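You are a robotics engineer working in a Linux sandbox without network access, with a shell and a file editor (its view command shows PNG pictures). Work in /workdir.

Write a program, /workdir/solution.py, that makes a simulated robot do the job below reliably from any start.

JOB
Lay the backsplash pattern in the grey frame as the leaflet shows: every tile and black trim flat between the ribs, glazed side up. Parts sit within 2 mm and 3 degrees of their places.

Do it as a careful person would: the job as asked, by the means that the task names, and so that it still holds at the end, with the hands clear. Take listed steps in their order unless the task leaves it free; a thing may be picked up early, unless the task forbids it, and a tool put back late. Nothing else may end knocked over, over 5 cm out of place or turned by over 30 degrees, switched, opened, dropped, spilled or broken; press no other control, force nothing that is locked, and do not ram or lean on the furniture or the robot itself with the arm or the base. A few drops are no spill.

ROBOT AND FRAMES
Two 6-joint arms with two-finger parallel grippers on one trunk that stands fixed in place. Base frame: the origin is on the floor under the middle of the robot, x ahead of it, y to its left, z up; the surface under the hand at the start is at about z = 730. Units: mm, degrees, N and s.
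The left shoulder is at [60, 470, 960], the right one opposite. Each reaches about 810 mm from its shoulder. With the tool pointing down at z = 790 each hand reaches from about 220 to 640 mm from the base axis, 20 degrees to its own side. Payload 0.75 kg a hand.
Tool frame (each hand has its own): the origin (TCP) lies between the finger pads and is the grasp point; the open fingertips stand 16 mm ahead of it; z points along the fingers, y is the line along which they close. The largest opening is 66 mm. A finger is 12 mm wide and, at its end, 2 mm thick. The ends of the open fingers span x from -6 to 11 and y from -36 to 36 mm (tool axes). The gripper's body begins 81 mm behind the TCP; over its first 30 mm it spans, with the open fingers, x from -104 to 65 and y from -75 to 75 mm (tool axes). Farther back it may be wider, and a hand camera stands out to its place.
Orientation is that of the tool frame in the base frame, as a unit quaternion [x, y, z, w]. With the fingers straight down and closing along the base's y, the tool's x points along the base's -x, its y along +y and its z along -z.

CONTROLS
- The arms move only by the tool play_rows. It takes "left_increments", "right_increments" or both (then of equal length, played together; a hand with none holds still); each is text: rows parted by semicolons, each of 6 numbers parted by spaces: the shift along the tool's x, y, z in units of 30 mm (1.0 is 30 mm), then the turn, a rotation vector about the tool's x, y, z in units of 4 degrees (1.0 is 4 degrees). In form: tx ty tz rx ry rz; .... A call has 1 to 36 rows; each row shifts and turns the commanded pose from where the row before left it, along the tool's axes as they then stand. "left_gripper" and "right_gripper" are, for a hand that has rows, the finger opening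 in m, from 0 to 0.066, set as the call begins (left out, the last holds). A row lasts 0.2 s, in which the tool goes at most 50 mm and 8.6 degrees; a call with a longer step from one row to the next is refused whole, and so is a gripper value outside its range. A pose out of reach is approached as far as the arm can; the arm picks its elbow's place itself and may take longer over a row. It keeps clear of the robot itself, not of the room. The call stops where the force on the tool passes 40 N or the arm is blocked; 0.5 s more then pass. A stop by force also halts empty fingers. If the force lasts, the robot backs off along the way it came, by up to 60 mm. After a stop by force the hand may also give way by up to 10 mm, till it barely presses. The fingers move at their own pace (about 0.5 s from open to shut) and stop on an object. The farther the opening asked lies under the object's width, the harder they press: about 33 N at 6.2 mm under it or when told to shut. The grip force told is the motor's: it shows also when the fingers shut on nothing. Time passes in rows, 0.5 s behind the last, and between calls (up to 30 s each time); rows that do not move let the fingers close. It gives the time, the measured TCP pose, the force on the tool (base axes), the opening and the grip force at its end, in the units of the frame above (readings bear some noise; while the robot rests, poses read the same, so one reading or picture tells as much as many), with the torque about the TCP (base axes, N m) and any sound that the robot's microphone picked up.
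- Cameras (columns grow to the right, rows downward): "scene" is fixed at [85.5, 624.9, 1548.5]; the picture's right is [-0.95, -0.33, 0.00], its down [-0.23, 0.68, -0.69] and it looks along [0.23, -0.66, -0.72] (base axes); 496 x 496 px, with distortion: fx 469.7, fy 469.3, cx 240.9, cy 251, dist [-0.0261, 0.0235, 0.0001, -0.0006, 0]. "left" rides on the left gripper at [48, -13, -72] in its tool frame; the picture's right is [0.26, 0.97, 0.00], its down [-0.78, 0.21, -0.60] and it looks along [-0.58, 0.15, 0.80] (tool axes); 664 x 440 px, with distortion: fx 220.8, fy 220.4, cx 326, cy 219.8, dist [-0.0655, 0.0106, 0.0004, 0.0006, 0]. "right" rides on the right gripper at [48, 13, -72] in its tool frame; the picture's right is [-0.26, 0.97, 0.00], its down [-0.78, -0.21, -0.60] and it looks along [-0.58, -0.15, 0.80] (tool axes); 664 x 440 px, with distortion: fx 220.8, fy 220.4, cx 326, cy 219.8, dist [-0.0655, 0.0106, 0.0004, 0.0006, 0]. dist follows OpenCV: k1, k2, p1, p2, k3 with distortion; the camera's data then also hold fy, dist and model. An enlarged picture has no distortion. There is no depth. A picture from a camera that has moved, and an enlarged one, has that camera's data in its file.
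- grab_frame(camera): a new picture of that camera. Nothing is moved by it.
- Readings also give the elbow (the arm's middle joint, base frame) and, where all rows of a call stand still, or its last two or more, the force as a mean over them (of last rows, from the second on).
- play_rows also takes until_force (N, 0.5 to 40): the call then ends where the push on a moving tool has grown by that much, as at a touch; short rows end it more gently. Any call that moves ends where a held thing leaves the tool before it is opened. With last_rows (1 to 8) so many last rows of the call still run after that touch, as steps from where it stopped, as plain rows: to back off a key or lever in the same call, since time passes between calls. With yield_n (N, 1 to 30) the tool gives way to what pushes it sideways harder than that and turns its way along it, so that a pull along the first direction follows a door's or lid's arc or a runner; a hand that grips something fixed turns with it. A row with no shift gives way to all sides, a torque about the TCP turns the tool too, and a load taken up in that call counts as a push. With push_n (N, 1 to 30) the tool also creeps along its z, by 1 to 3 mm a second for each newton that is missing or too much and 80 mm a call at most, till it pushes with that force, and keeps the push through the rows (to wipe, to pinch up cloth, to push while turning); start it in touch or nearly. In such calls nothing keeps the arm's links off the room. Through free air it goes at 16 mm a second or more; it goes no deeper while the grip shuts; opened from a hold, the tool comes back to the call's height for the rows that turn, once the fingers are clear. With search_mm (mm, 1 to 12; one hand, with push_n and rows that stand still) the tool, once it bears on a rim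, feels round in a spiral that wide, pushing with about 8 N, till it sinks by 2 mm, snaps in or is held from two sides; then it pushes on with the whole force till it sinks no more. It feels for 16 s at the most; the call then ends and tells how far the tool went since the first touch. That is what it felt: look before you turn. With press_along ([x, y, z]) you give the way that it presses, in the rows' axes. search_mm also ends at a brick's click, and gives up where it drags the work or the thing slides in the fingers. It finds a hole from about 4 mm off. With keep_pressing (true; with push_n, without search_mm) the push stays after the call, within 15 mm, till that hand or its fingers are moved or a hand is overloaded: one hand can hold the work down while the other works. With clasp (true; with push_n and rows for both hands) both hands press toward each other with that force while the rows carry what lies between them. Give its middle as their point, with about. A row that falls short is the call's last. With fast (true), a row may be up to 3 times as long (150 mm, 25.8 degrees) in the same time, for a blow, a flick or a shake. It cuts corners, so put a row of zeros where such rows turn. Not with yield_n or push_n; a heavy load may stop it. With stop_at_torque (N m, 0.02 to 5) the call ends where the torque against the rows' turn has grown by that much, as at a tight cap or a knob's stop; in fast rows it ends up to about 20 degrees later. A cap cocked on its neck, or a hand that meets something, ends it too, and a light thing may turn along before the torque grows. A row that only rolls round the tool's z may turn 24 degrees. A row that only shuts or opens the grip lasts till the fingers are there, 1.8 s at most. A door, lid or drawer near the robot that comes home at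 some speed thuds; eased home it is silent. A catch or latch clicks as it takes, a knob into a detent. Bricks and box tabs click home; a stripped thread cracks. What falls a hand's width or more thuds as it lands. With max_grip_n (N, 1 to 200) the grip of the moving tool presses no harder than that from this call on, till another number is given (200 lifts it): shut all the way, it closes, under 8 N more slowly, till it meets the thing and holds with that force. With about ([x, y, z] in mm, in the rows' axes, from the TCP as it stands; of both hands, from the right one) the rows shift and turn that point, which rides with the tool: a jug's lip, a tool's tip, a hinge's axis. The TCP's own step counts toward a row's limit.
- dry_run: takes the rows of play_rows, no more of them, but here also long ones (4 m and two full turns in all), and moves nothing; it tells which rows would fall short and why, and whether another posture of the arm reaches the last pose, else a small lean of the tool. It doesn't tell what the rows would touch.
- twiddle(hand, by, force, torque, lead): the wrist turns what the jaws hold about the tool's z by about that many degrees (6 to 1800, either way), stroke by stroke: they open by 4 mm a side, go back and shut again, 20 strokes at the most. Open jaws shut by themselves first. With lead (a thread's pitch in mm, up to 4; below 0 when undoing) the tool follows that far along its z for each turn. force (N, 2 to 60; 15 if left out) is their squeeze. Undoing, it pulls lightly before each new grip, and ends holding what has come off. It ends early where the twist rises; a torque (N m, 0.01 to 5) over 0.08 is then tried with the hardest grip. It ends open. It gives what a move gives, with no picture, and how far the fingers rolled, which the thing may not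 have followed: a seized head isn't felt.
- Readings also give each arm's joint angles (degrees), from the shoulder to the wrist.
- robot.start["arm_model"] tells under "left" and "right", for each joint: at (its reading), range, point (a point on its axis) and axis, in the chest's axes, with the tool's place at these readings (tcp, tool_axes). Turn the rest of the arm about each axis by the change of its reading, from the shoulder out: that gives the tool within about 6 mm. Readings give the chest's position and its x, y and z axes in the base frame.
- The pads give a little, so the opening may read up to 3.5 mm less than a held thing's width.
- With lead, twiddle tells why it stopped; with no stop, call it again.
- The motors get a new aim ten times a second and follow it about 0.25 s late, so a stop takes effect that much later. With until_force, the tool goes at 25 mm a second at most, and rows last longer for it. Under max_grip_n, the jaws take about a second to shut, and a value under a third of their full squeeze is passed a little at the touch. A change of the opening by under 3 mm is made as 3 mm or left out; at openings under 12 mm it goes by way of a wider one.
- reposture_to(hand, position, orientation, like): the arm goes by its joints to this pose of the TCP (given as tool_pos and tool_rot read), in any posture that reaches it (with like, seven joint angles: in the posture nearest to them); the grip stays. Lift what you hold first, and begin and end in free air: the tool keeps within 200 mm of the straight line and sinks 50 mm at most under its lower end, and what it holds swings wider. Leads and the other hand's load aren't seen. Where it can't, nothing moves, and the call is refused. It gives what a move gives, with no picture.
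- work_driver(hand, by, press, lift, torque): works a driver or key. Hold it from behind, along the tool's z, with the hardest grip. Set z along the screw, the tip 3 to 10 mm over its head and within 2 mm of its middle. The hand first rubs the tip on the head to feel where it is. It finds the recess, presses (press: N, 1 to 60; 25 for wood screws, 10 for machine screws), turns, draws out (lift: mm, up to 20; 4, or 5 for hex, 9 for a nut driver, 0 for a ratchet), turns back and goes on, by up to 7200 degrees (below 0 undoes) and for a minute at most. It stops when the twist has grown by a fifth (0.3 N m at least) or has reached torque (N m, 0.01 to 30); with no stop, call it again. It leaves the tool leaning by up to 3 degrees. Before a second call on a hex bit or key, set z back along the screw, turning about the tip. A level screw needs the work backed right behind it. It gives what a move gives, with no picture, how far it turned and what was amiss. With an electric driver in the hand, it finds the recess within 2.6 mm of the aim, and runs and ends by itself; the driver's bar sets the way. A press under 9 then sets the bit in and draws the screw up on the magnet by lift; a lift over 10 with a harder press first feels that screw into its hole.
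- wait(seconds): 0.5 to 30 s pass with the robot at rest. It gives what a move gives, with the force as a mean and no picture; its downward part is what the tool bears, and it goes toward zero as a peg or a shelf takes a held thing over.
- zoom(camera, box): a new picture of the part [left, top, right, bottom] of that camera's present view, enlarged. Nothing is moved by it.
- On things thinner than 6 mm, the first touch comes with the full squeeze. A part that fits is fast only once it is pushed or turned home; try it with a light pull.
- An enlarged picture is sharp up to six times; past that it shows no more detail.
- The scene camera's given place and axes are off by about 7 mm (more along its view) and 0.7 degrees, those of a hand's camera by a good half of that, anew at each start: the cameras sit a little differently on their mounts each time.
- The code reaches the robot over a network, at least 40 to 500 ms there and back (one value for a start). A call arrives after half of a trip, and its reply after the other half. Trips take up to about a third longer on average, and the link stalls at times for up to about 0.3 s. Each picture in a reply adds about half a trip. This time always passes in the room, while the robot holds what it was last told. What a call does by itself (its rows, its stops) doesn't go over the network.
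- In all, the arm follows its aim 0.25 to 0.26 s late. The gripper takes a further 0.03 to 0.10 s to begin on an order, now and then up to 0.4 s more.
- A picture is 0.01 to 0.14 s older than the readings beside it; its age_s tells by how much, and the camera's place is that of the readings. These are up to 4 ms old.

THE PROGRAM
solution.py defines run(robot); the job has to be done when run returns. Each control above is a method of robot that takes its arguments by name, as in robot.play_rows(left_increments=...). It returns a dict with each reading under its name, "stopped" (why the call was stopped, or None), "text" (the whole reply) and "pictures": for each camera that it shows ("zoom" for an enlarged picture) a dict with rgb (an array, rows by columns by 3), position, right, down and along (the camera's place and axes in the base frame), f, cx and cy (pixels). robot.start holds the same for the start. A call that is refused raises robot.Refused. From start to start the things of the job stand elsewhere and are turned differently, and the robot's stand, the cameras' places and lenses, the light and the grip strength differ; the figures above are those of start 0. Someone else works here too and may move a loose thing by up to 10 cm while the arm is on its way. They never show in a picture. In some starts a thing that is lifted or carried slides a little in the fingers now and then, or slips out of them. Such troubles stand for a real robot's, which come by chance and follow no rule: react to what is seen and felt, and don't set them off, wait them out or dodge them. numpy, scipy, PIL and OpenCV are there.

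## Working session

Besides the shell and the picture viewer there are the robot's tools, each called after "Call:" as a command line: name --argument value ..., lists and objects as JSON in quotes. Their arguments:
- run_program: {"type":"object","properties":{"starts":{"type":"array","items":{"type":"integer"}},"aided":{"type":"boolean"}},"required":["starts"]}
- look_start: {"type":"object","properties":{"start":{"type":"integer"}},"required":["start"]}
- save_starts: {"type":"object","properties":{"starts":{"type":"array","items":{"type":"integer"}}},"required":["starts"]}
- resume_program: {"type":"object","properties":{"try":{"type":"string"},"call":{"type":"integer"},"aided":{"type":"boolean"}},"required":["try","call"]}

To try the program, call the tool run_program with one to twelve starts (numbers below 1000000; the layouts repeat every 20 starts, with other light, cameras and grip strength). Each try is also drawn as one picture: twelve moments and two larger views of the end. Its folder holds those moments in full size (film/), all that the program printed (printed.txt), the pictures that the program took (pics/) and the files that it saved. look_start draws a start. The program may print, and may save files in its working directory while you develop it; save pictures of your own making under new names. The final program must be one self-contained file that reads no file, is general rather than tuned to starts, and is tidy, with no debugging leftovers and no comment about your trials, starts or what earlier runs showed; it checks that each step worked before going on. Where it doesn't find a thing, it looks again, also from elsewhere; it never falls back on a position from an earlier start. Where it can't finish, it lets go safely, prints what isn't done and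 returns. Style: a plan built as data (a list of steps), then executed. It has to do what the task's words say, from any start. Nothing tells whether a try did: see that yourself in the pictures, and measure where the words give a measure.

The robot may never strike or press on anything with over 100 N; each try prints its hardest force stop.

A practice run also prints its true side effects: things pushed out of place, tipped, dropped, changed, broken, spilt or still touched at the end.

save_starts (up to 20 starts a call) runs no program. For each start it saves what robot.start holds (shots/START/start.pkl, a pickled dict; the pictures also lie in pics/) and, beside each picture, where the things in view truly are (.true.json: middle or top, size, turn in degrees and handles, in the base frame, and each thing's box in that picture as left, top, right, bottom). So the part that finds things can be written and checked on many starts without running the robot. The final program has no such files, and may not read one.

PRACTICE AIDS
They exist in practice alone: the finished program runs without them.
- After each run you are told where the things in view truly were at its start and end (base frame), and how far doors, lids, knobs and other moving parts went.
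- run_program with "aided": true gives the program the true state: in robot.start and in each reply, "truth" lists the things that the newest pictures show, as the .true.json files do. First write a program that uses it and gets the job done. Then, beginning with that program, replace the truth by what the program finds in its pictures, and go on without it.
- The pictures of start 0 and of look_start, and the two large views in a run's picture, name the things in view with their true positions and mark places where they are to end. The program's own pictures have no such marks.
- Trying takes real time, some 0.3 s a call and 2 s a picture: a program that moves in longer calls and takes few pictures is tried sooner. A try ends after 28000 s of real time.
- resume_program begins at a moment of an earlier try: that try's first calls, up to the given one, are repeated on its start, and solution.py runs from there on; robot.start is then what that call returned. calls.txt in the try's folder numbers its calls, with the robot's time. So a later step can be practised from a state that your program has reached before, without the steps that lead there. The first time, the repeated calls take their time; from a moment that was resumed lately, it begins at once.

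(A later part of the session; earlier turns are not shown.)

```bash
cd /workdir/dev; ls -la . src; cat mk.sh; cat src/00_head.py src/10_geom.py src/15_job.py
```

```text
.:
total 125792
drwxr-xr-x 3 agent agent      4096 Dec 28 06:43 .
drwxr-xr-x 8 agent agent      4096 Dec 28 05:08 ..
-rw-r--r-- 1 agent agent       909 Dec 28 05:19 a1.py
-rw-r--r-- 1 agent agent      1812 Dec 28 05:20 a2.py
-rw-r--r-- 1 agent agent      1140 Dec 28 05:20 a3.py
-rw-r--r-- 1 agent agent      1666 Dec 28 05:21 a4.py
-rw-r--r-- 1 agent agent      1373 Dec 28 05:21 a5.py
-rw-r--r-- 1 agent agent       619 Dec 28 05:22 a6.py
-rw-r--r-- 1 agent agent      1256 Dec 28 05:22 a7.py
-rw-r--r-- 1 agent agent       292 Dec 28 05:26 a8.py
-rw-r--r-- 1 agent agent      1089 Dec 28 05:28 a9.py
-rw-r--r-- 1 agent agent      1209 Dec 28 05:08 base0.py
-rw-r--r-- 1 agent agent      1773 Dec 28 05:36 c1.py
-rw-r--r-- 1 agent agent      3881 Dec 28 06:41 core.py
-rw-r--r-- 1 agent agent      2951 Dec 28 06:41 dbg.py
-rw-r--r-- 1 agent agent       359 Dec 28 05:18 dl.py
-rw-r--r-- 1 agent agent       643 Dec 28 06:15 do.py
-rw-r--r-- 1 agent agent      1214 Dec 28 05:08 e1.py
-rw-r--r-- 1 agent agent      1835 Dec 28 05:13 e2.py
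-rw-r--r-- 1 agent agent      1897 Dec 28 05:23 e3.py
-rw-r--r-- 1 agent agent       848 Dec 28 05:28 e4.py
-rw-r--r-- 1 agent agent      3542 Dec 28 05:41 e5.py
-rw-r--r-- 1 agent agent       792 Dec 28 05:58 e6.py
-rw-r--r-- 1 agent agent       878 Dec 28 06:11 e7.py
-rw-r--r-- 1 agent agent       254 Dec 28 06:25 e8.py
-rw-r--r-- 1 agent agent 128584368 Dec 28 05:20 fit5.pkl
-rw-r--r-- 1 agent agent       946 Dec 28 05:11 k1.py
-rw-r--r-- 1 agent agent      1115 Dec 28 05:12 kin0.py
-rw-r--r-- 1 agent agent      2324 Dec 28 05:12 lib0.py
-rwxr-xr-x 1 agent agent       184 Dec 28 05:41 mk.sh
-rw-r--r-- 1 agent agent       728 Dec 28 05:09 mont.py
-rw-r--r-- 1 agent agent       266 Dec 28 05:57 q1.py
-rw-r--r-- 1 agent agent       596 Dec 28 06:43 q10.py
-rw-r--r-- 1 agent agent       275 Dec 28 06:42 q11.py
-rw-r--r-- 1 agent agent       314 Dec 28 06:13 q2.py
-rw-r--r-- 1 agent agent       874 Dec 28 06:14 q3.py
-rw-r--r-- 1 agent agent       382 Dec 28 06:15 q4.py
-rw-r--r-- 1 agent agent       824 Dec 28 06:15 q5.py
-rw-r--r-- 1 agent agent       430 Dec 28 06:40 q6.py
-rw-r--r-- 1 agent agent       816 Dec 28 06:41 q7.py
-rw-r--r-- 1 agent agent      1252 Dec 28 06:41 q8.py
-rw-r--r-- 1 agent agent      2095 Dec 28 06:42 q9.py
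drwxr-xr-x 2 agent agent      4096 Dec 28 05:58 src
-rw-r--r-- 1 agent agent       732 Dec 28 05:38 t1.py
-rw-r--r-- 1 agent agent      1632 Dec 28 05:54 t10.py
-rw-r--r-- 1 agent agent       825 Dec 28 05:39 t2.py
-rw-r--r-- 1 agent agent       643 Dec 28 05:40 t3.py
-rw-r--r-- 1 agent agent       305 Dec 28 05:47 t4.py
-rw-r--r-- 1 agent agent       696 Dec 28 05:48 t5.py
-rw-r--r-- 1 agent agent       235 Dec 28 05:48 t6.py
-rw-r--r-- 1 agent agent      1619 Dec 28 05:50 t7.py
-rw-r--r-- 1 agent agent       371 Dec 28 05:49 t8.py
-rw-r--r-- 1 agent agent       699 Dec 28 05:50 t9.py
-rw-r--r-- 1 agent agent      4907 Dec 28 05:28 vis0.py

src:
total 88
drwxr-xr-x 2 agent agent  4096 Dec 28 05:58 .
drwxr-xr-x 3 agent agent  4096 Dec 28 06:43 ..
-rw-r--r-- 1 agent agent   452 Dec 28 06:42 00_head.py
-rw-r--r-- 1 agent agent  2022 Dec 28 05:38 10_geom.py
-rw-r--r-- 1 agent agent  2590 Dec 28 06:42 15_job.py
-rw-r--r-- 1 agent agent  8275 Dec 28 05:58 20_arm.py
-rw-r--r-- 1 agent agent 11270 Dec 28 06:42 30_view.py
-rw-r--r-- 1 agent agent  4677 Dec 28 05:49 40_world.py
-rw-r--r-- 1 agent agent  6269 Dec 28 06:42 45_parts.py
-rw-r--r-- 1 agent agent 10516 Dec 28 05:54 50_plan.py
-rw-r--r-- 1 agent agent  5445 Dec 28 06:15 60_cell.py
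-rw-r--r-- 1 agent agent  5719 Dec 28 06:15 70_hand.py
#!/bin/sh
# dev build: sources + harness + experiment
cd /workdir/dev; cat src/[0-9]*.py dbg.py "$@" > ../solution.py; python3 -c "import ast;ast.parse(open('../solution.py').read())"
"""Lays the leaflet's backsplash pattern in the grey frame, with two arms and their hand cameras.

Units are mm and degrees. Poses are 4 x 4 matrices, in the base frame unless their name says otherwise.
"""
import itertools
from dataclasses import dataclass
from functools import cached_property

import cv2
import numpy as np
from numpy.linalg import inv, norm
from scipy.ndimage import gaussian_filter1d
from scipy.spatial.transform import Rotation


# ---------------------------------------------------------------- geometry

def motion(x=0.0, y=0.0, z=0.0, rx=0.0, ry=0.0, rz=0.0):
    """The pose with this shift and this rotation vector."""
    pose = np.eye(4)
    pose[:3, :3] = cv2.Rodrigues(np.radians([rx, ry, rz]))[0]
    pose[:3, 3] = x, y, z
    return pose


def twist(pose):
    """The shift and the rotation vector of a pose."""
    return np.r_[pose[:3, 3], Rotation.from_matrix(pose[:3, :3]).as_rotvec(degrees=True)]


def apply(pose, points):
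    return np.asarray(points, float) @ pose[:3, :3].T + pose[:3, 3]


def shifted(pose, shift):
    result = pose.copy()
    result[:3, 3] += shift
    return result


def raised(pose, height):
    return shifted(pose, (0, 0, height))


def wrap(angle, period=360):
    return (angle + period / 2) % period - period / 2


def heading(pose):
    return np.degrees(np.arctan2(pose[1, 0], pose[0, 0]))


def tilt(pose):
    return np.degrees(np.arccos(min(1.0, abs(pose[2, 2]))))


def spread(*deviations):
    """A covariance with these standard deviations."""
    return np.diag(np.square(np.array(deviations, float)))


def box_corners(xs, ys, zs):
    return np.array(list(itertools.product(xs, ys, zs)), float)


def sample_lines(lines, step, margin):
    """Evenly spaced points on line segments, and the segments' directions there."""
    points, directions = [], []
    for start, end in np.array(lines, float):
        length = norm(end - start)
        along = (end - start) / length
        for distance in np.linspace(margin, length - margin, max(2, int((length - 2 * margin) / step) + 1)):
            points.append(start + along * distance)
            directions.append(along)
    return np.array(points), np.array(directions)


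def rectangle(length, width, z=0.0):
    """The sides of a centred rectangle, anticlockwise from above."""
    corners = [(sx * length / 2, sy * width / 2, z) for sx, sy in ((1, -1), (1, 1), (-1, 1), (-1, -1))]
    return list(zip(corners, corners[1:] + corners[:1]))


# ---------------------------------------------------------------- the job

BOARD_Z, FLOOR_Z = 742.0, 754.0
RIB_HEIGHT, GRID, PLAY = 5.0, 48.0, 1.25
FRAME_SIZE, OUTER_RIBS = (242.0, 338.0), (226.0, 322.0)
SIZES = {"square": (45.0, 45.0, 12.0), "long": (93.0, 45.0, 12.0),
         "short trim": (189.0, 14.0, 22.0), "long trim": (319.0, 14.0, 22.0)}
# For each glaze: the mix of red, green, blue and colourfulness in which it stands out, and the limits that tell it
# from the others. These are logarithms, against the frame's grey: red over blue, green over both, and lightness.
GLAZES = {"blue": ((-0.8, -0.2, 1.0, 0.0), ((-9, -0.38), (-0.3, 0.12), (-9, 9))),
          "green": ((-0.8, 1.0, -0.2, 0.0), ((-0.6, 0.25), (0.16, 9), (-9, 9))),
          "yellow": ((0.4, 0.6, -1.0, 0.0), ((0.5, 9), (0.16, 9), (-9, 9))),
          "white": ((0.1, 0.2, 0.2, -0.5), ((-0.3, 0.19), (-0.12, 0.12), (0.12, 9))),
          "black": ((-0.15, -0.15, -0.1, -1.0), ((-0.4, 0.2), (-0.15, 0.13), (-9, -0.5)))}


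@dataclass(frozen=True)
class Place:
    """Where a part belongs: its middle and heading in the frame (x away from the robot, y to its left)."""
    name: str
    colour: str
    shape: str
    x: float
    y: float
    yaw: float = 0.0

    @property
    def pose(self):
        return motion(self.x, self.y, SIZES[self.shape][2], rz=self.yaw)


def tile_place(colour, rows, columns):
    """Rows count from the frame's far side, columns from its left."""
    shape = "square" if len(rows) == len(columns) else "long"
    return Place(f"{colour} {shape} tile at row {rows[0] + 1}, column {columns[0] + 1}", colour, shape,
                 (1.5 - np.mean(rows)) * GRID, (2.5 - np.mean(columns)) * GRID, 90.0 * (len(columns) - 1))


# The leaflet's steps. Within a step the order leaves every tile one free side for a finger.
LEAFLET = [
    [tile_place(colour, (0,), (column,))
     for column, colour in enumerate(("blue", "white", "blue", "blue", "white", "blue"))],
    [tile_place("green", (1, 2), (2,)), tile_place("white", (1,), (0, 1)), tile_place("yellow", (2,), (1,)),
     tile_place("green", (2, 3), (0,)), tile_place("white", (3,), (1, 2))],
    [tile_place("white", (1,), (3, 4)), tile_place("green", (2, 3), (3,)), tile_place("yellow", (2,), (4,)),
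     tile_place("green", (1, 2), (5,)), tile_place("white", (3,), (4, 5))],
    [Place("left trim", "black", "short trim", 0.0, 152.5), Place("right trim", "black", "short trim", 0.0, -152.5),
     Place("far trim", "black", "long trim", 104.5, 0.0, 90.0),
     Place("near trim", "black", "long trim", -104.5, 0.0, 90.0)],
]
```

```bash
cd /workdir/dev; cat src/20_arm.py src/30_view.py
```

```text
# ---------------------------------------------------------------- the arms

SIDES = {"left": 1, "right": -1}
ELBOW_OFFSET, UPPER_ARM, FOREARM, HAND = 59.55, 300.0, 300.0, 199.7
DOWN = np.diag([-1.0, 1.0, -1.0, 1.0])
FULL_OPENING = 66.0
# How far the command leads each joint (friction and sag), turning backward and forward.
JOINT_LEAD = np.array([[-0.15, -1.6, -0.3, -0.1, -0.5, -0.35], [0.15, 0.35, 0.5, 0.4, 0.1, 0.35]])


def shoulder(side):
    return np.array([60.0, 470.0 * SIDES[side], 960.0])


def forward(side, joints):
    """The tool's pose at these joint angles."""
    waist, lift, elbow, roll, bend, spin = joints
    return (motion(*shoulder(side), rz=waist) @ motion(ry=lift) @ motion(ELBOW_OFFSET, 0, UPPER_ARM, ry=elbow)
            @ motion(z=FOREARM, rz=roll) @ motion(ry=bend) @ motion(rz=spin) @ motion(z=HAND))


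def inverse(side, pose):
    """The joint angles for a tool pose; out of reach they give a stretched arm."""
    wrist = pose[:3, 3] - HAND * pose[:3, 2] - shoulder(side)
    upper, crank = np.hypot(ELBOW_OFFSET, UPPER_ARM), np.arctan2(ELBOW_OFFSET, UPPER_ARM)
    fold = np.arccos(np.clip((wrist @ wrist - upper ** 2 - FOREARM ** 2) / (2 * upper * FOREARM), -1, 1))
    lift = (np.arctan2(norm(wrist[:2]), wrist[2]) - crank
            - np.arctan2(FOREARM * np.sin(fold), upper + FOREARM * np.cos(fold)))
    waist, lift, elbow = np.degrees([np.arctan2(wrist[1], wrist[0]), lift, crank + fold])
    rest = (motion(rz=waist) @ motion(ry=lift + elbow))[:3, :3].T @ pose[:3, :3]
    return np.r_[waist, lift, elbow, np.degrees([np.arctan2(rest[1, 2], rest[0, 2]), np.arccos(min(1.0, rest[2, 2])),
                                                 np.arctan2(rest[2, 1], -rest[2, 0])])]


def tool_pose(position, yaw=0.0, lean=0.0):
    """The tool pointing down, turned by yaw, with the wrist leaning toward the camera's side."""
    return motion(*position, rz=yaw) @ DOWN @ motion(ry=-lean)


def reading(reply, side):
    pose = motion(*reply[side + "_tool_pos"])
    pose[:3, :3] = Rotation.from_quat(reply[side + "_tool_rot"]).as_matrix()
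    return pose


class Arm:
    """One arm. It takes true poses and allows for the joints' offsets, sag and friction."""

    def __init__(self, robot, side):
        self.robot, self.side = robot, side
        self.offsets = np.zeros(6)
        self.mount_error = np.zeros(6)
        self.grey = None
        self.leads = JOINT_LEAD.copy()
        self.turning = np.zeros(6, int)
        self.command = reading(robot.start, side)
        self.read(robot.start)

    def read(self, reply):
        self.joints = inverse(self.side, reading(reply, self.side))
        self.opening = reply[self.side + "_opening"]

    @property
    def pose(self):
        return forward(self.side, self.joints + self.offsets)

    @property
    def lead(self):
        return inverse(self.side, self.command) - self.joints

    def joints_for(self, pose):
        return inverse(self.side, pose) - self.offsets

    def wrist_room(self, pose):
        """How many degrees the wrist is bent beyond the straight line where it would flip over."""
        roll, bend = self.joints_for(pose)[3:5]
        return bend * (np.cos(np.radians(roll)) + 0.7 * abs(np.sin(np.radians(roll)))) - 12

    def reaches(self, pose, margin=0.0):
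        _, lift, elbow, _, bend, spin = self.joints_for(pose)
        return (lift < 69.5 - margin and 18 + 3 * margin < elbow < 165 and bend < 122 - margin and abs(spin) < 165
                and self.wrist_room(pose) > 0)

    def line(self, start, goal, step):
        """Poses on a straight line. The hand turns the way that keeps its wrist off the stop, and does not flip it."""
        def chart(pose):
            axis = np.cross(pose[:3, 2], (0, 0, 1))
            lean = axis / max(norm(axis), 1e-9) * tilt(pose)
            yaw, bearing = heading(motion(0, 0, 0, *-lean) @ pose @ DOWN), inverse(self.side, pose)[0]
            return np.r_[pose[:3, 3], bearing + wrap(yaw - bearing), apply(motion(rz=-yaw), lean)[:2]]

        first, last = chart(start), chart(goal)
        count = int(max(norm((last - first)[:3]) / step, norm((last - first)[3:]) / 6.5)) + 1
        poses = [motion(*point[:3], rz=point[3]) @ motion(rx=point[4], ry=point[5]) @ DOWN
                 for point in np.linspace(first, last, count + 1)[1:]]
        for pose in poses[:-1]:
            upright = -min(0.0, self.wrist_room(pose))
            sideways = motion(rz=inverse(self.side, pose)[0])[:3, 1]
            pose[:3, :3] = motion(0, 0, 0, *sideways * upright)[:3, :3] @ pose[:3, :3]
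            pose[2, 3] += 0.7 * upright
        return poses

    def play(self, commands, opening=None, **options):
        """Sends the command through these poses (as the motors read them); returns why it stopped, if it did."""
        rows = []
        for command in commands:
            whole = twist(inv(self.command) @ command)
            count = int(max(norm(whole[:3]) / 48, norm(whole[3:]) / 8.4)) + 1
            for left in range(count, 0, -1):
                step = twist(inv(self.command) @ command) / left
                self.command = self.command @ motion(*step)
                rows.append(" ".join(f"{value:.5f}" for value in step / (30, 30, 30, 4, 4, 4)))
        if opening is not None:
            options[self.side + "_gripper"] = float(np.clip(opening, 0, FULL_OPENING)) / 1000
        for first in range(0, len(rows), 36):
            options[self.side + "_increments"] = ";".join(rows[first:first + 36])
            reply = self.robot.play_rows(**options)
            self.read(reply)
            if reply["stopped"]:
                self.command = forward(self.side, self.joints + self.leads.mean(0))
                return reply["stopped"]
        return None

    def move(self, *waypoints, step=32.0, free=True, **options):
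        """Moves through true poses. In free air it also learns how far each joint trails."""
        start, joints, lead, commands = self.pose, self.joints, self.lead, []
        for goal in waypoints:
            for pose in self.line(start, goal, step):
                change = self.joints_for(pose) - joints
                moving = np.abs(change) > 0.03
                self.turning = np.where(moving, change > 0, self.turning)
                lead = np.where(moving, self.leads[self.turning, range(6)], lead)
                joints = np.where(moving, joints + change, joints)
                commands.append(forward(self.side, joints + lead))
            start = goal
        moved = np.abs(joints - self.joints) > 0.03
        stopped = self.play(commands, **options)
        if free and not stopped:
            known = self.leads[self.turning, range(6)]
            self.leads[self.turning, range(6)] += 0.6 * moved * np.clip(self.lead - known, -1, 1)
        return stopped

    def settle(self, goal, tolerance, tries=4, **options):
        """Moves until the fingertips are within the tolerance (level, vertical, angle) of the goal."""
        for _ in range(tries):
            if self.is_at(goal, tolerance):
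                return True
            self.move(goal, **options)
        return self.is_at(goal, tolerance)

    def is_at(self, goal, tolerance):
        miss = apply(goal, TIP) - apply(self.pose, TIP)
        angle = norm(twist(inv(self.pose) @ goal)[3:])
        return bool(np.all(np.array([norm(miss[:2]), abs(miss[2]), angle]) <= tolerance))

    def reposture(self, goal):
        """Goes to a pose by the joints, after which the command is known exactly."""
        joints = self.joints_for(goal)
        self.command = forward(self.side, joints)
        self.read(self.robot.reposture_to(
            hand=self.side, position=self.command[:3, 3].tolist(),
            orientation=Rotation.from_matrix(self.command[:3, :3]).as_quat().tolist(),
            like=np.insert(joints * ((-1, 1, 1, -1, 1, -1) if self.side == "left" else 1), 2, 0).tolist()))

    def relax(self):
        """Takes the push off whatever the hand touches."""
        lead = np.clip(self.lead, *(self.leads.mean(0) + np.outer((-0.25, 0.25), np.ptp(self.leads, axis=0))))
        return self.play([forward(self.side, self.joints + lead)])

    def grip(self, opening, **options):
        return self.play([self.command], opening, **options)


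# ---------------------------------------------------------------- pictures

# A finger, in the tool frame, with y counted from its pad: the tip's corners and the edges that start there.
TIP_NEAR, TIP_OUTER, TIP_FAR = np.array([[7.79, 0, 17.39], [7.67, 1.58, 17.78], [-2.06, -0.15, 17.04]])
EDGE_OUTER, EDGE_FAR = np.array([[0.195, 0.442, -1], [-0.368, 0.102, -1]])
TIP = np.array([2.9, 0.0, 17.3])
FINGER_BULK = [
    np.array([TIP_NEAR, TIP_OUTER, TIP_FAR, TIP_OUTER + 66 * EDGE_OUTER, TIP_FAR + 75 * EDGE_FAR, (20, 5, -49)]),
    np.array([(x, y, z) for x, z in ((21, -41), (27, -46), (30, -53), (30, -80), (-20, -80), (-20, -52))
              for y in (4, 28)] + [(30, 45, -80), (-33, 45, -80)], float)]


def camera_mount(side):
    """The hand camera's nominal pose in the tool frame."""
    sign = SIDES[side]
    along, right = np.array([-0.5767, 0.1525 * sign, 0.8026]), np.array([0.2556 * sign, 0.9668, 0.0])
    return axes_pose((48.3, -12.8 * sign, -72.2), right, np.cross(along, right), along)


def axes_pose(position, *axes):
    pose = motion(*position)
    pose[:3, :3] = Rotation.from_matrix(np.transpose(axes)).as_matrix()
    return pose


def on_finger(points, sign, opening):
    return (np.asarray(points) + (0, opening / 2, 0)) * (1, sign, 1)


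def colour_planes(shades):
    red, green, blue = np.moveaxis(shades, -1, 0)
    return np.stack([red - blue, green - (red + blue) / 2, (red + green + blue) / 3], -1)


class View:
    """A hand camera's picture, freed of distortion, with the arm's state at that moment."""

    def __init__(self, arm, picture):
        self.arm, self.opening = arm, arm.opening
        given = axes_pose(picture["position"], picture["right"], picture["down"], picture["along"])
        self.joints = inverse(arm.side, given @ inv(camera_mount(arm.side)))
        self.focal, self.centre = picture["f"], np.array([picture["cx"], picture["cy"]])
        rgb = picture["rgb"].astype(np.float32)
        self.outside = np.ones(rgb.shape[:2], np.uint8)
        self.outside[3:-3, 3:-3] = 0
        if "dist" in picture:
            lens = np.array([[self.focal, 0, self.centre[0]], [0, picture["fy"], self.centre[1]], [0, 0, 1]])
            self.centre = self.centre + 30
            ideal = np.array([[self.focal, 0, self.centre[0]], [0, self.focal, self.centre[1]], [0, 0, 1]])
            maps = cv2.initUndistortRectifyMap(lens, np.array(picture["dist"]), None, ideal,
                                               (rgb.shape[1] + 60, rgb.shape[0] + 60), cv2.CV_32FC1)
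            rgb = cv2.remap(rgb, *maps, cv2.INTER_CUBIC, borderMode=cv2.BORDER_REPLICATE).clip(0, 255)
            self.outside = cv2.remap(self.outside, *maps, cv2.INTER_NEAREST, borderValue=1)
        self.rgb = rgb
        self.shades = np.log(rgb + 5)
        self.light = self.shades.mean(2)
        self.glazes = {}

    @property
    def from_tool(self):
        return inv(camera_mount(self.arm.side)) @ motion(*self.arm.mount_error)

    @property
    def from_base(self):
        return self.from_tool @ inv(forward(self.arm.side, self.joints + self.arm.offsets))

    def project(self, points):
        return points[..., :2] / np.maximum(points[..., 2:], 1.0) * self.focal + self.centre

    def at(self, image, pixels):
        rows = np.clip(pixels[..., 1] + 0.5, 0, image.shape[0] - 1).astype(int)
        return image[rows, np.clip(pixels[..., 0] + 0.5, 0, image.shape[1] - 1).astype(int)]

    @cached_property
    def hues(self):
        return colour_planes(blurred(self.shades, 0.8) - np.float32(np.log(self.arm.grey + 5)))

    def glaze(self, colour):
        """Two planes: one in which this glaze stands out, and how like the glaze each pixel is."""
        if colour not in self.glazes:
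            mix, limits = map(np.float32, GLAZES[colour])
            inside = np.minimum(self.hues - limits[:, 0], limits[:, 1] - self.hues) / np.float32((0.1, 0.06, 0.15))
            balanced = self.rgb * np.float32(140 / self.arm.grey)
            red, green, blue = cv2.split(balanced)
            colourfulness = np.maximum(np.maximum(red, green), blue) - np.minimum(np.minimum(red, green), blue)
            self.glazes[colour] = np.dstack([balanced @ mix[:3] + colourfulness * mix[3],
                                             np.clip(0.5 + np.minimum.reduce(cv2.split(inside)) / 2, 0, 1)])
        return self.glazes[colour]

    def covered(self, solids=(), margin=2):
        """The pixels that show the fingers or one of these convex solids (corners in the camera's frame)."""
        fingers = [apply(self.from_tool, on_finger(bulk, sign, self.opening))
                   for bulk in FINGER_BULK for sign in (1, -1)]
        mask = np.zeros_like(self.outside)
        for corners in fingers + list(solids):
            front, back = corners[corners[:, 2] > 5], corners[corners[:, 2] <= 5]
            cuts = [a + (b - a) * (a[2] - 5) / (a[2] - b[2]) for a in front for b in back]
            if len(front):
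                outline = cv2.convexHull(np.round(self.project(np.array([*front, *cuts]))).astype(np.int32))
                cv2.fillConvexPoly(mask, outline, 1)
        mask[int(self.centre[1] + 0.7 * self.focal):] = 1
        return (cv2.dilate(mask, np.ones((2 * margin + 1,) * 2, np.uint8)) | self.outside) > 0

    def profiles(self, image, pixels, normals, reach):
        """The image along each normal, in half pixels, averaged a little along the edge."""
        across = np.arange(-2 * reach, 2 * reach + 1)[:, None, None] / 2
        along = np.array([-1.5, 0, 1.5])[:, None]
        grid = pixels[:, None, None] + across * normals[:, None, None] + along * (normals[:, None, None, ::-1] * (-1, 1))
        grid = grid.astype(np.float32).reshape(len(pixels), -1, 2)
        values = cv2.remap(image, grid, None, cv2.INTER_CUBIC, borderMode=cv2.BORDER_REPLICATE)
        return values.reshape(len(pixels), -1, 3, *image.shape[2:]).mean(2)


@dataclass
class Edges:
    """Points on a model's edges, and how such an edge shows in a picture."""
    points: np.ndarray
    directions: np.ndarray
    image: np.ndarray
    response: callable
    hidden: np.ndarray

    def find(self, view, pose, reach):
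        """The visible points' count, and for those found: the points, their pixels and the edges' normals."""
        seen = apply(pose, self.points)
        pixels = view.project(seen)
        tangents = view.project(apply(pose, self.points + 0.1 * self.directions)) - pixels
        normals = tangents[:, ::-1] * (-1, 1) / (norm(tangents, axis=1)[:, None] + 1e-12)
        visible = (seen[:, 2] > 15) & (norm(seen, axis=1) < 2.3 * view.focal) & ~view.at(self.hidden, pixels)
        points, pixels, normals = self.points[visible], pixels[visible], normals[visible]
        if not len(points):
            return 0, points, pixels, normals
        strength = self.response(view.profiles(self.image, pixels, normals, reach + 3))[:, 6:-6]
        best = np.clip(strength.argmax(1), 1, strength.shape[1] - 2)
        before, peak, after = (strength[np.arange(len(best)), best + k] for k in (-1, 0, 1))
        offset = (best + 0.5 * (before - after) / np.minimum(before - 2 * peak + after, -1e-9)) / 2 - reach
        found = (peak > 1) & (peak >= before) & (peak >= after)
        return len(points), points[found], (pixels + offset[:, None] * normals)[found], normals[found]


def ridge_response(profiles):
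    return -gaussian_filter1d(profiles - profiles.mean(1, keepdims=True), 1.6, axis=1, order=2) * 170


def falling_response(level):
    """The response to a drop by about this much, going outward."""
    return lambda profiles: -gaussian_filter1d(profiles, 1.6, axis=1, order=1) * 6 / level


@dataclass
class Fit:
    """A model's pose in the camera's frame, what the picture tells about it, and how many edge points agree."""
    pose: np.ndarray
    information: np.ndarray
    agreeing: int
    visible: int

    @property
    def support(self):
        return self.agreeing / max(self.visible, 1)


def fit_edges(view, pose, prior, edge_sets, reaches, expected=None):
    """Adjusts a model's pose to its edges. The prior is a covariance about the expected pose, in the model's frame."""
    expected = pose if expected is None else expected
    stiffness = inv(prior)
    for reach in reaches:
        counts, *marks = zip(*(edges.find(view, pose, reach) for edges in edge_sets))
        points, pixels, normals = map(np.vstack, marks)
        for _ in range(4):
            seen = apply(pose, points)
            misses = ((view.project(seen) - pixels) * normals).sum(1)
            slopes = np.c_[normals, -(normals * seen[:, :2]).sum(1) / seen[:, 2]] * (view.focal / seen[:, 2:])
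            slopes = slopes @ pose[:3, :3]
            jacobian = np.c_[slopes, np.radians(np.cross(points, slopes))]
            weighted = jacobian.T * (2 / (1 + (6 * misses / reach) ** 2))
            information = weighted @ jacobian
            pull = weighted @ misses + stiffness @ twist(inv(expected) @ pose)
            pose = pose @ motion(*-np.linalg.solve(information + stiffness, pull))
    return Fit(pose, information, int((np.abs(misses) < 0.5 * reaches[-1]).sum()), sum(counts))


def search(view, pose, prior, stages, seed=0, count=1500):
    """Random search, ever narrower, for the pose that puts each stage's weighted points on its image's high values."""
    random, root, best = np.random.default_rng(seed), np.linalg.cholesky(prior), np.zeros((1, 6))
    for width, terms in stages:
        trials = best[random.integers(len(best), size=count)] + random.normal(size=(count, 6)) @ root.T * width
        turns = Rotation.from_rotvec(trials[:, 3:], degrees=True).as_matrix()
        scores = 0
        for image, points, weights in terms:
            placed = points @ turns.transpose(0, 2, 1) + trials[:, None, :3]
            scores = scores + (view.at(image, view.project(apply(pose, placed))) * weights).sum(1)
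        best = trials[np.argsort(-scores)[:20]]
    return pose @ motion(*best[0])


def blurred(image, sigma):
    return cv2.GaussianBlur(image.astype(np.float32), (0, 0), sigma)


def locate_fingers(view):
    """The tool frame as the camera truly sees it, from the outlines of the dark fingers."""
    outline = [TIP_OUTER + 28 * EDGE_OUTER, TIP_OUTER, TIP_NEAR, TIP_FAR, TIP_FAR + 30 * EDGE_FAR]
    lines = []
    for sign in (1, -1):
        corners = on_finger(outline, sign, view.opening)[::sign]
        lines += zip(corners, corners[1:])
    points, directions = sample_lines(lines, 1.0, 0.6)
    outward = np.cross(directions, apply(inv(view.from_tool), np.zeros(3)) - points)
    outward /= norm(outward, axis=1)[:, None]
    dark = -np.tanh(3 * (view.light - np.log(90.0))) * (1 - view.outside)
    pairs, weights = np.vstack([points - outward, points + outward])[::3], np.repeat([1, -1], len(points))[::3]
    scale = view.focal / 220
    stages = [(width, [(blurred(dark, blur * scale), pairs, weights)]) for width, blur in ((1, 3), (0.4, 2), (0.15, 1))]
    prior = spread(5, 4, 5, 0.4, 0.4, 0.4)
    nominal = inv(camera_mount(view.arm.side))
    edges = Edges(points, directions, -view.rgb.mean(2), falling_response(20), view.outside > 0)
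    return fit_edges(view, search(view, nominal, prior, stages), prior, [edges], (6, 4, 3, 3), nominal)
```

```bash
cd /workdir/dev; cat src/40_world.py src/45_parts.py
```

```text
# ---------------------------------------------------------------- the frame and the parts

def rib_lines():
    """The ribs' crests in the frame, in pieces one grid step long, and the four outer ribs."""
    pieces = set()
    for place in itertools.chain(*LEAFLET[:3]):
        length, width, _ = SIZES[place.shape]
        for start, end in rectangle(length + 3, width + 3):
            ends = apply(place.pose, np.linspace(start, end, 1 + round(norm(np.subtract(end, start)) / GRID)))
            ends = [(round(x), round(y), RIB_HEIGHT) for x, y, _ in ends]
            pieces.update(tuple(sorted(pair)) for pair in zip(ends, ends[1:]))
    return sorted(pieces) + rectangle(*OUTER_RIBS, RIB_HEIGHT)


RIB_POINTS, RIB_DIRECTIONS = sample_lines(rib_lines(), 4.0, 3.0)


def rough_frame(view, pose, prior, hidden, seed):
    """Finds the frame roughly: bluer than the board round it, and with dark grooves along its ribs."""
    warmth = colour_planes(view.shades)[..., 0]
    cool, warm = np.percentile(warmth[~hidden], (8, 60))
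    coolness = np.tanh(((cool + warm) / 2 - warmth) * 8) * ~hidden
    inner, outer = (sample_lines(rectangle(FRAME_SIZE[0] + grow, FRAME_SIZE[1] + grow, z), 16, 4)[0]
                    for grow, z in ((-14, 0), (24, BOARD_Z - FLOOR_Z)))
    groove_points = RIB_POINTS[::3] - (0, 0, 3)
    middle = groove_points[::4]
    rim = (np.vstack([inner, middle, outer]), np.repeat([0.02, 0.01, -0.03], [len(inner), len(middle), len(outer)]))
    near_fingers = cv2.dilate(hidden.astype(np.uint8), np.ones((7, 7), np.uint8)) > 0
    stages = []
    for width, blur, share in ((1, 4, 0.3), (0.5, 4, 0.5), (0.25, 3, 1), (0.12, 2, 1), (0.06, 1.5, 1), (0.03, 1.2, 1)):
        grooves = np.clip(blurred(view.light, 2.5 * blur) - blurred(view.light, blur), -0.04, 0.04) * ~near_fingers
        stages.append((width, [(blurred(coolness, blur), *rim), (grooves, groove_points, share)]))
    return search(view, pose, prior, stages, seed)


class Calibration:
    """A Kalman filter over the frame's pose and both arms' joint offsets and camera mounts."""

    def __init__(self, arms):
        self.arms = arms
        self.frame_state = np.array([480.0, 20.0, FLOOR_Z, 0.0])
        self.covariance = spread(70, 70, 2, 5, *([2.0] * 6 + [0.3] * 6) * 2)

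    @property
    def frame(self):
        return motion(*self.frame_state[:3], rz=self.frame_state[3])

    def adjust(self, change):
        self.frame_state += change[:4]
        for arm, part in zip(self.arms.values(), change[4:].reshape(2, 12)):
            arm.offsets += part[:6]
            arm.mount_error += part[6:]

    def loosen(self, shift, turn):
        """Allows that the frame has moved by about this much."""
        self.covariance[:4, :4] += spread(shift, shift, 0, turn)

    def predict(self, view):
        """The frame's pose in the camera, and its derivative by the filter's state."""
        pose, columns = view.from_base @ self.frame, []
        for change in np.eye(len(self.covariance)) * 0.01:
            self.adjust(change)
            columns.append(twist(inv(pose) @ view.from_base @ self.frame) / 0.01)
            self.adjust(-change)
        return pose, np.transpose(columns)

    def expect(self, view):
        pose, slopes = self.predict(view)
        return pose, slopes @ self.covariance @ slopes.T + spread(0.5, 0.5, 0.5, 0.1, 0.1, 0.1)

    def update(self, view, fit):
        noise = inv(fit.information + 1e-4 * np.eye(6)) * 4 + spread(0.3, 0.3, 0.3, 0.07, 0.07, 0.07)
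        total = np.zeros(len(self.covariance))
        for _ in range(3):
            pose, slopes = self.predict(view)
            gain = self.covariance @ slopes.T @ inv(slopes @ self.covariance @ slopes.T + noise)
            change = gain @ (twist(inv(pose) @ fit.pose) + slopes @ total) - total
            self.adjust(change)
            total += change
        self.covariance -= gain @ slopes @ self.covariance
        self.covariance = (self.covariance + self.covariance.T) / 2 + spread(0, 0, 0, 0, *([0.02] * 6 + [0] * 6) * 2)


def fit_frame(view, pose, prior, hidden, more_edges=()):
    """Fits the ribs; where the frame's place is uncertain, it is searched for first."""
    edge_sets = [Edges(RIB_POINTS, RIB_DIRECTIONS, view.light, ridge_response, hidden), *more_edges]
    fits = [fit_edges(view, pose, prior, edge_sets, (6, 4, 3, 2, 2))]
    wider = prior + spread(3, 3, 2, 0.5, 0.5, 0.7)
    for seed in range(4):
        if fits[-1].support > 0.75:
            break
        start = rough_frame(view, pose, wider, hidden, seed)
        fits.append(fit_edges(view, start, wider, edge_sets, (4, 3, 2, 2), pose))
    return max(fits, key=lambda fit: fit.agreeing)


@dataclass(eq=False)
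class Part:
    """A tile or trim. Its pose has the origin in the middle of the glazed face and x along the long side."""
    colour: str
    shape: str
    pose: np.ndarray
    place: Place = None

    @property
    def size(self):
        return np.array(SIZES[self.shape])

    @property
    def is_trim(self):
        return "trim" in self.shape

    @property
    def turns(self):
        """The turns after which it looks the same."""
        return (0, 90, 180, 270) if self.shape == "square" else (0, 180)

    def contains(self, points, grow=0.0):
        inside = apply(inv(self.pose), points) + (0, 0, self.size[2] / 2)
        return np.all(np.abs(inside) < self.size / 2 + grow, axis=-1)

    def overlaps(self, other):
        return norm((self.pose - other.pose)[:2, 3]) < (25 if self.is_trim or other.is_trim else 35)

    def blocks(self, eye, points):
        """Which of the points it hides from the eye."""
        start, ends = (apply(inv(self.pose), p) + (0, 0, self.size[2] / 2) for p in (eye, points))
        half = self.size / 2 + (2.0, 2.0, 0.3)
        crossings = (np.array([-half, half])[:, None] - start) / (ends - start + 1e-9)
        return crossings.min(0).max(1) < np.minimum(crossings.max(0).min(1), 1.0)

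    def corners(self, grow=0.0):
        length, width = self.size[:2] / 2 + grow
        return box_corners((-length, length), (-width, width), (0, -self.size[2]))


GLAZE_DEPTH, GLAZE_RADIUS, GLAZE_INSET = 2.7, 1.5, 0.1


def glaze_outline(part, eye):
    """Points on the outline of the rounded glaze as seen from this point, and the outline's directions."""
    points, directions = sample_lines(rectangle(*part.size[:2]), 2.0, 2.5)
    outward, up = np.cross(directions, (0, 0, 1)), np.array([0.0, 0.0, 1.0])
    centres = points - GLAZE_RADIUS * (outward + up)
    across = np.cross(directions, eye - centres)
    across /= norm(across, axis=1)[:, None]
    facing = (((eye - points) * outward).sum(1) > 0)[:, None]
    return np.where(facing, points - GLAZE_DEPTH * up - GLAZE_INSET * outward,
                    centres + GLAZE_RADIUS * across), directions


def glaze_response(profiles):
    """A drop in contrast with the glaze just inside it and, preferably, none outside."""
    contrast, likeness = np.moveaxis(profiles, -1, 0)
    inside = np.max([np.roll(likeness, k, axis=1) for k in (3, 4, 5, 6)], 0)
    outside = np.min([np.roll(likeness, -k, axis=1) for k in (3, 4, 5, 6)], 0)
    return -gaussian_filter1d(contrast, 1.6, axis=1, order=1) * inside * (1 - 0.5 * outside)


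def part_edges(view, part, pose, hidden, others=(), into=np.eye(4)):
    """The outline of a part at about this pose in the camera, as edges of a model in which it has the pose into."""
    points, directions = glaze_outline(part, inv(pose)[:3, 3])
    camera = inv(view.from_base)
    in_base, shown = apply(camera @ pose, points), np.ones(len(points), bool)
    for other in others:
        if other is not part:
            shown &= ~other.blocks(camera[:3, 3], in_base)
    return Edges(apply(into, points[shown]), directions[shown] @ into[:3, :3].T, view.glaze(part.colour),
                 glaze_response, hidden)


def fit_part(view, part, pose, prior, others=()):
    """The part's pose in the camera, from a guess with this covariance."""
    hidden, eye = view.covered(), inv(pose)[:3, 3]
    points, directions = (values[::2] for values in glaze_outline(part, eye))
    outward = np.cross(directions, eye - points) * 2.5 / view.focal
    glaze = (view.glaze(part.colour)[..., 1] - 0.5) * ~hidden
    rim = np.vstack([points - outward, points + outward]), np.repeat([1.0, -0.8], len(points))
    stages = [(width, [(blurred(glaze, blur), *rim)]) for width, blur in ((1, 5), (0.5, 3), (0.25, 2), (0.1, 1.5))]
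    fits = []
    for start, first_reaches in ((pose, (5, 4)), (search(view, pose, prior, stages, count=400), (10, 6))):
        for reaches in (first_reaches, (4, 3, 2)):
            fit = fit_edges(view, start, prior, [part_edges(view, part, start, hidden, others)], reaches, pose)
            start = fit.pose
        fits.append(fit)
    return max(fits, key=lambda fit: fit.agreeing)


def find_parts(view, frame, laid):
    """The loose parts that lie wholly in this picture."""
    camera, parts = inv(view.from_base), []
    hidden = view.covered()
    fringe = cv2.dilate(hidden.astype(np.uint8), np.ones((5, 5), np.uint8)) > 0
    for colour in GLAZES:
        known = view.covered([apply(view.from_base @ part.pose, part.corners()) for part in laid if part.colour == colour])
        mask = ((view.glaze(colour)[..., 1] > 0.5) & ~known).astype(np.uint8)
        mask = cv2.morphologyEx(mask, cv2.MORPH_OPEN, np.ones((3, 3), np.uint8))
        for contour in cv2.findContours(mask, cv2.RETR_LIST, cv2.CHAIN_APPROX_NONE)[0]:
            pixels = contour[:, 0].astype(float)
            rays = np.c_[(pixels - view.centre) / view.focal, np.ones(len(pixels))] @ camera[:3, :3].T
            if len(pixels) < 40 or view.at(fringe, pixels).any() or rays[:, 2].max() > -0.4:
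                continue
            for shape, size in SIZES.items():
                if ("trim" in shape) != (colour == "black"):
                    continue
                for base in (BOARD_Z, frame[2, 3] + RIB_HEIGHT + 2):
                    spots = camera[:2, 3] + rays[:, :2] * (base + size[2] - camera[2, 3]) / rays[:, 2:]
                    middle, sides, yaw = cv2.minAreaRect(spots.astype(np.float32))
                    on_frame = np.all(np.abs(apply(inv(frame), (*middle, base))[:2]) < np.divide(FRAME_SIZE, 2))
                    if not on_frame:
                        break
                if sides[0] < sides[1]:
                    sides, yaw = sides[::-1], yaw + 90
                if np.all(np.abs(np.subtract(sides, size[:2])) < 6 + 0.14 * np.array(size[:2])):
                    part = Part(colour, shape, motion(*middle, base + size[2], rz=yaw))
                    prior = spread(5, 5, 4, 4, 4, 3) if on_frame else spread(4, 4, 0.5, 0.3, 0.3, 3)
                    fit = fit_part(view, part, view.from_base @ part.pose, prior)
                    part.pose = camera @ fit.pose
                    if fit.support > 0.5:
                        parts.append(part)
    return parts
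```

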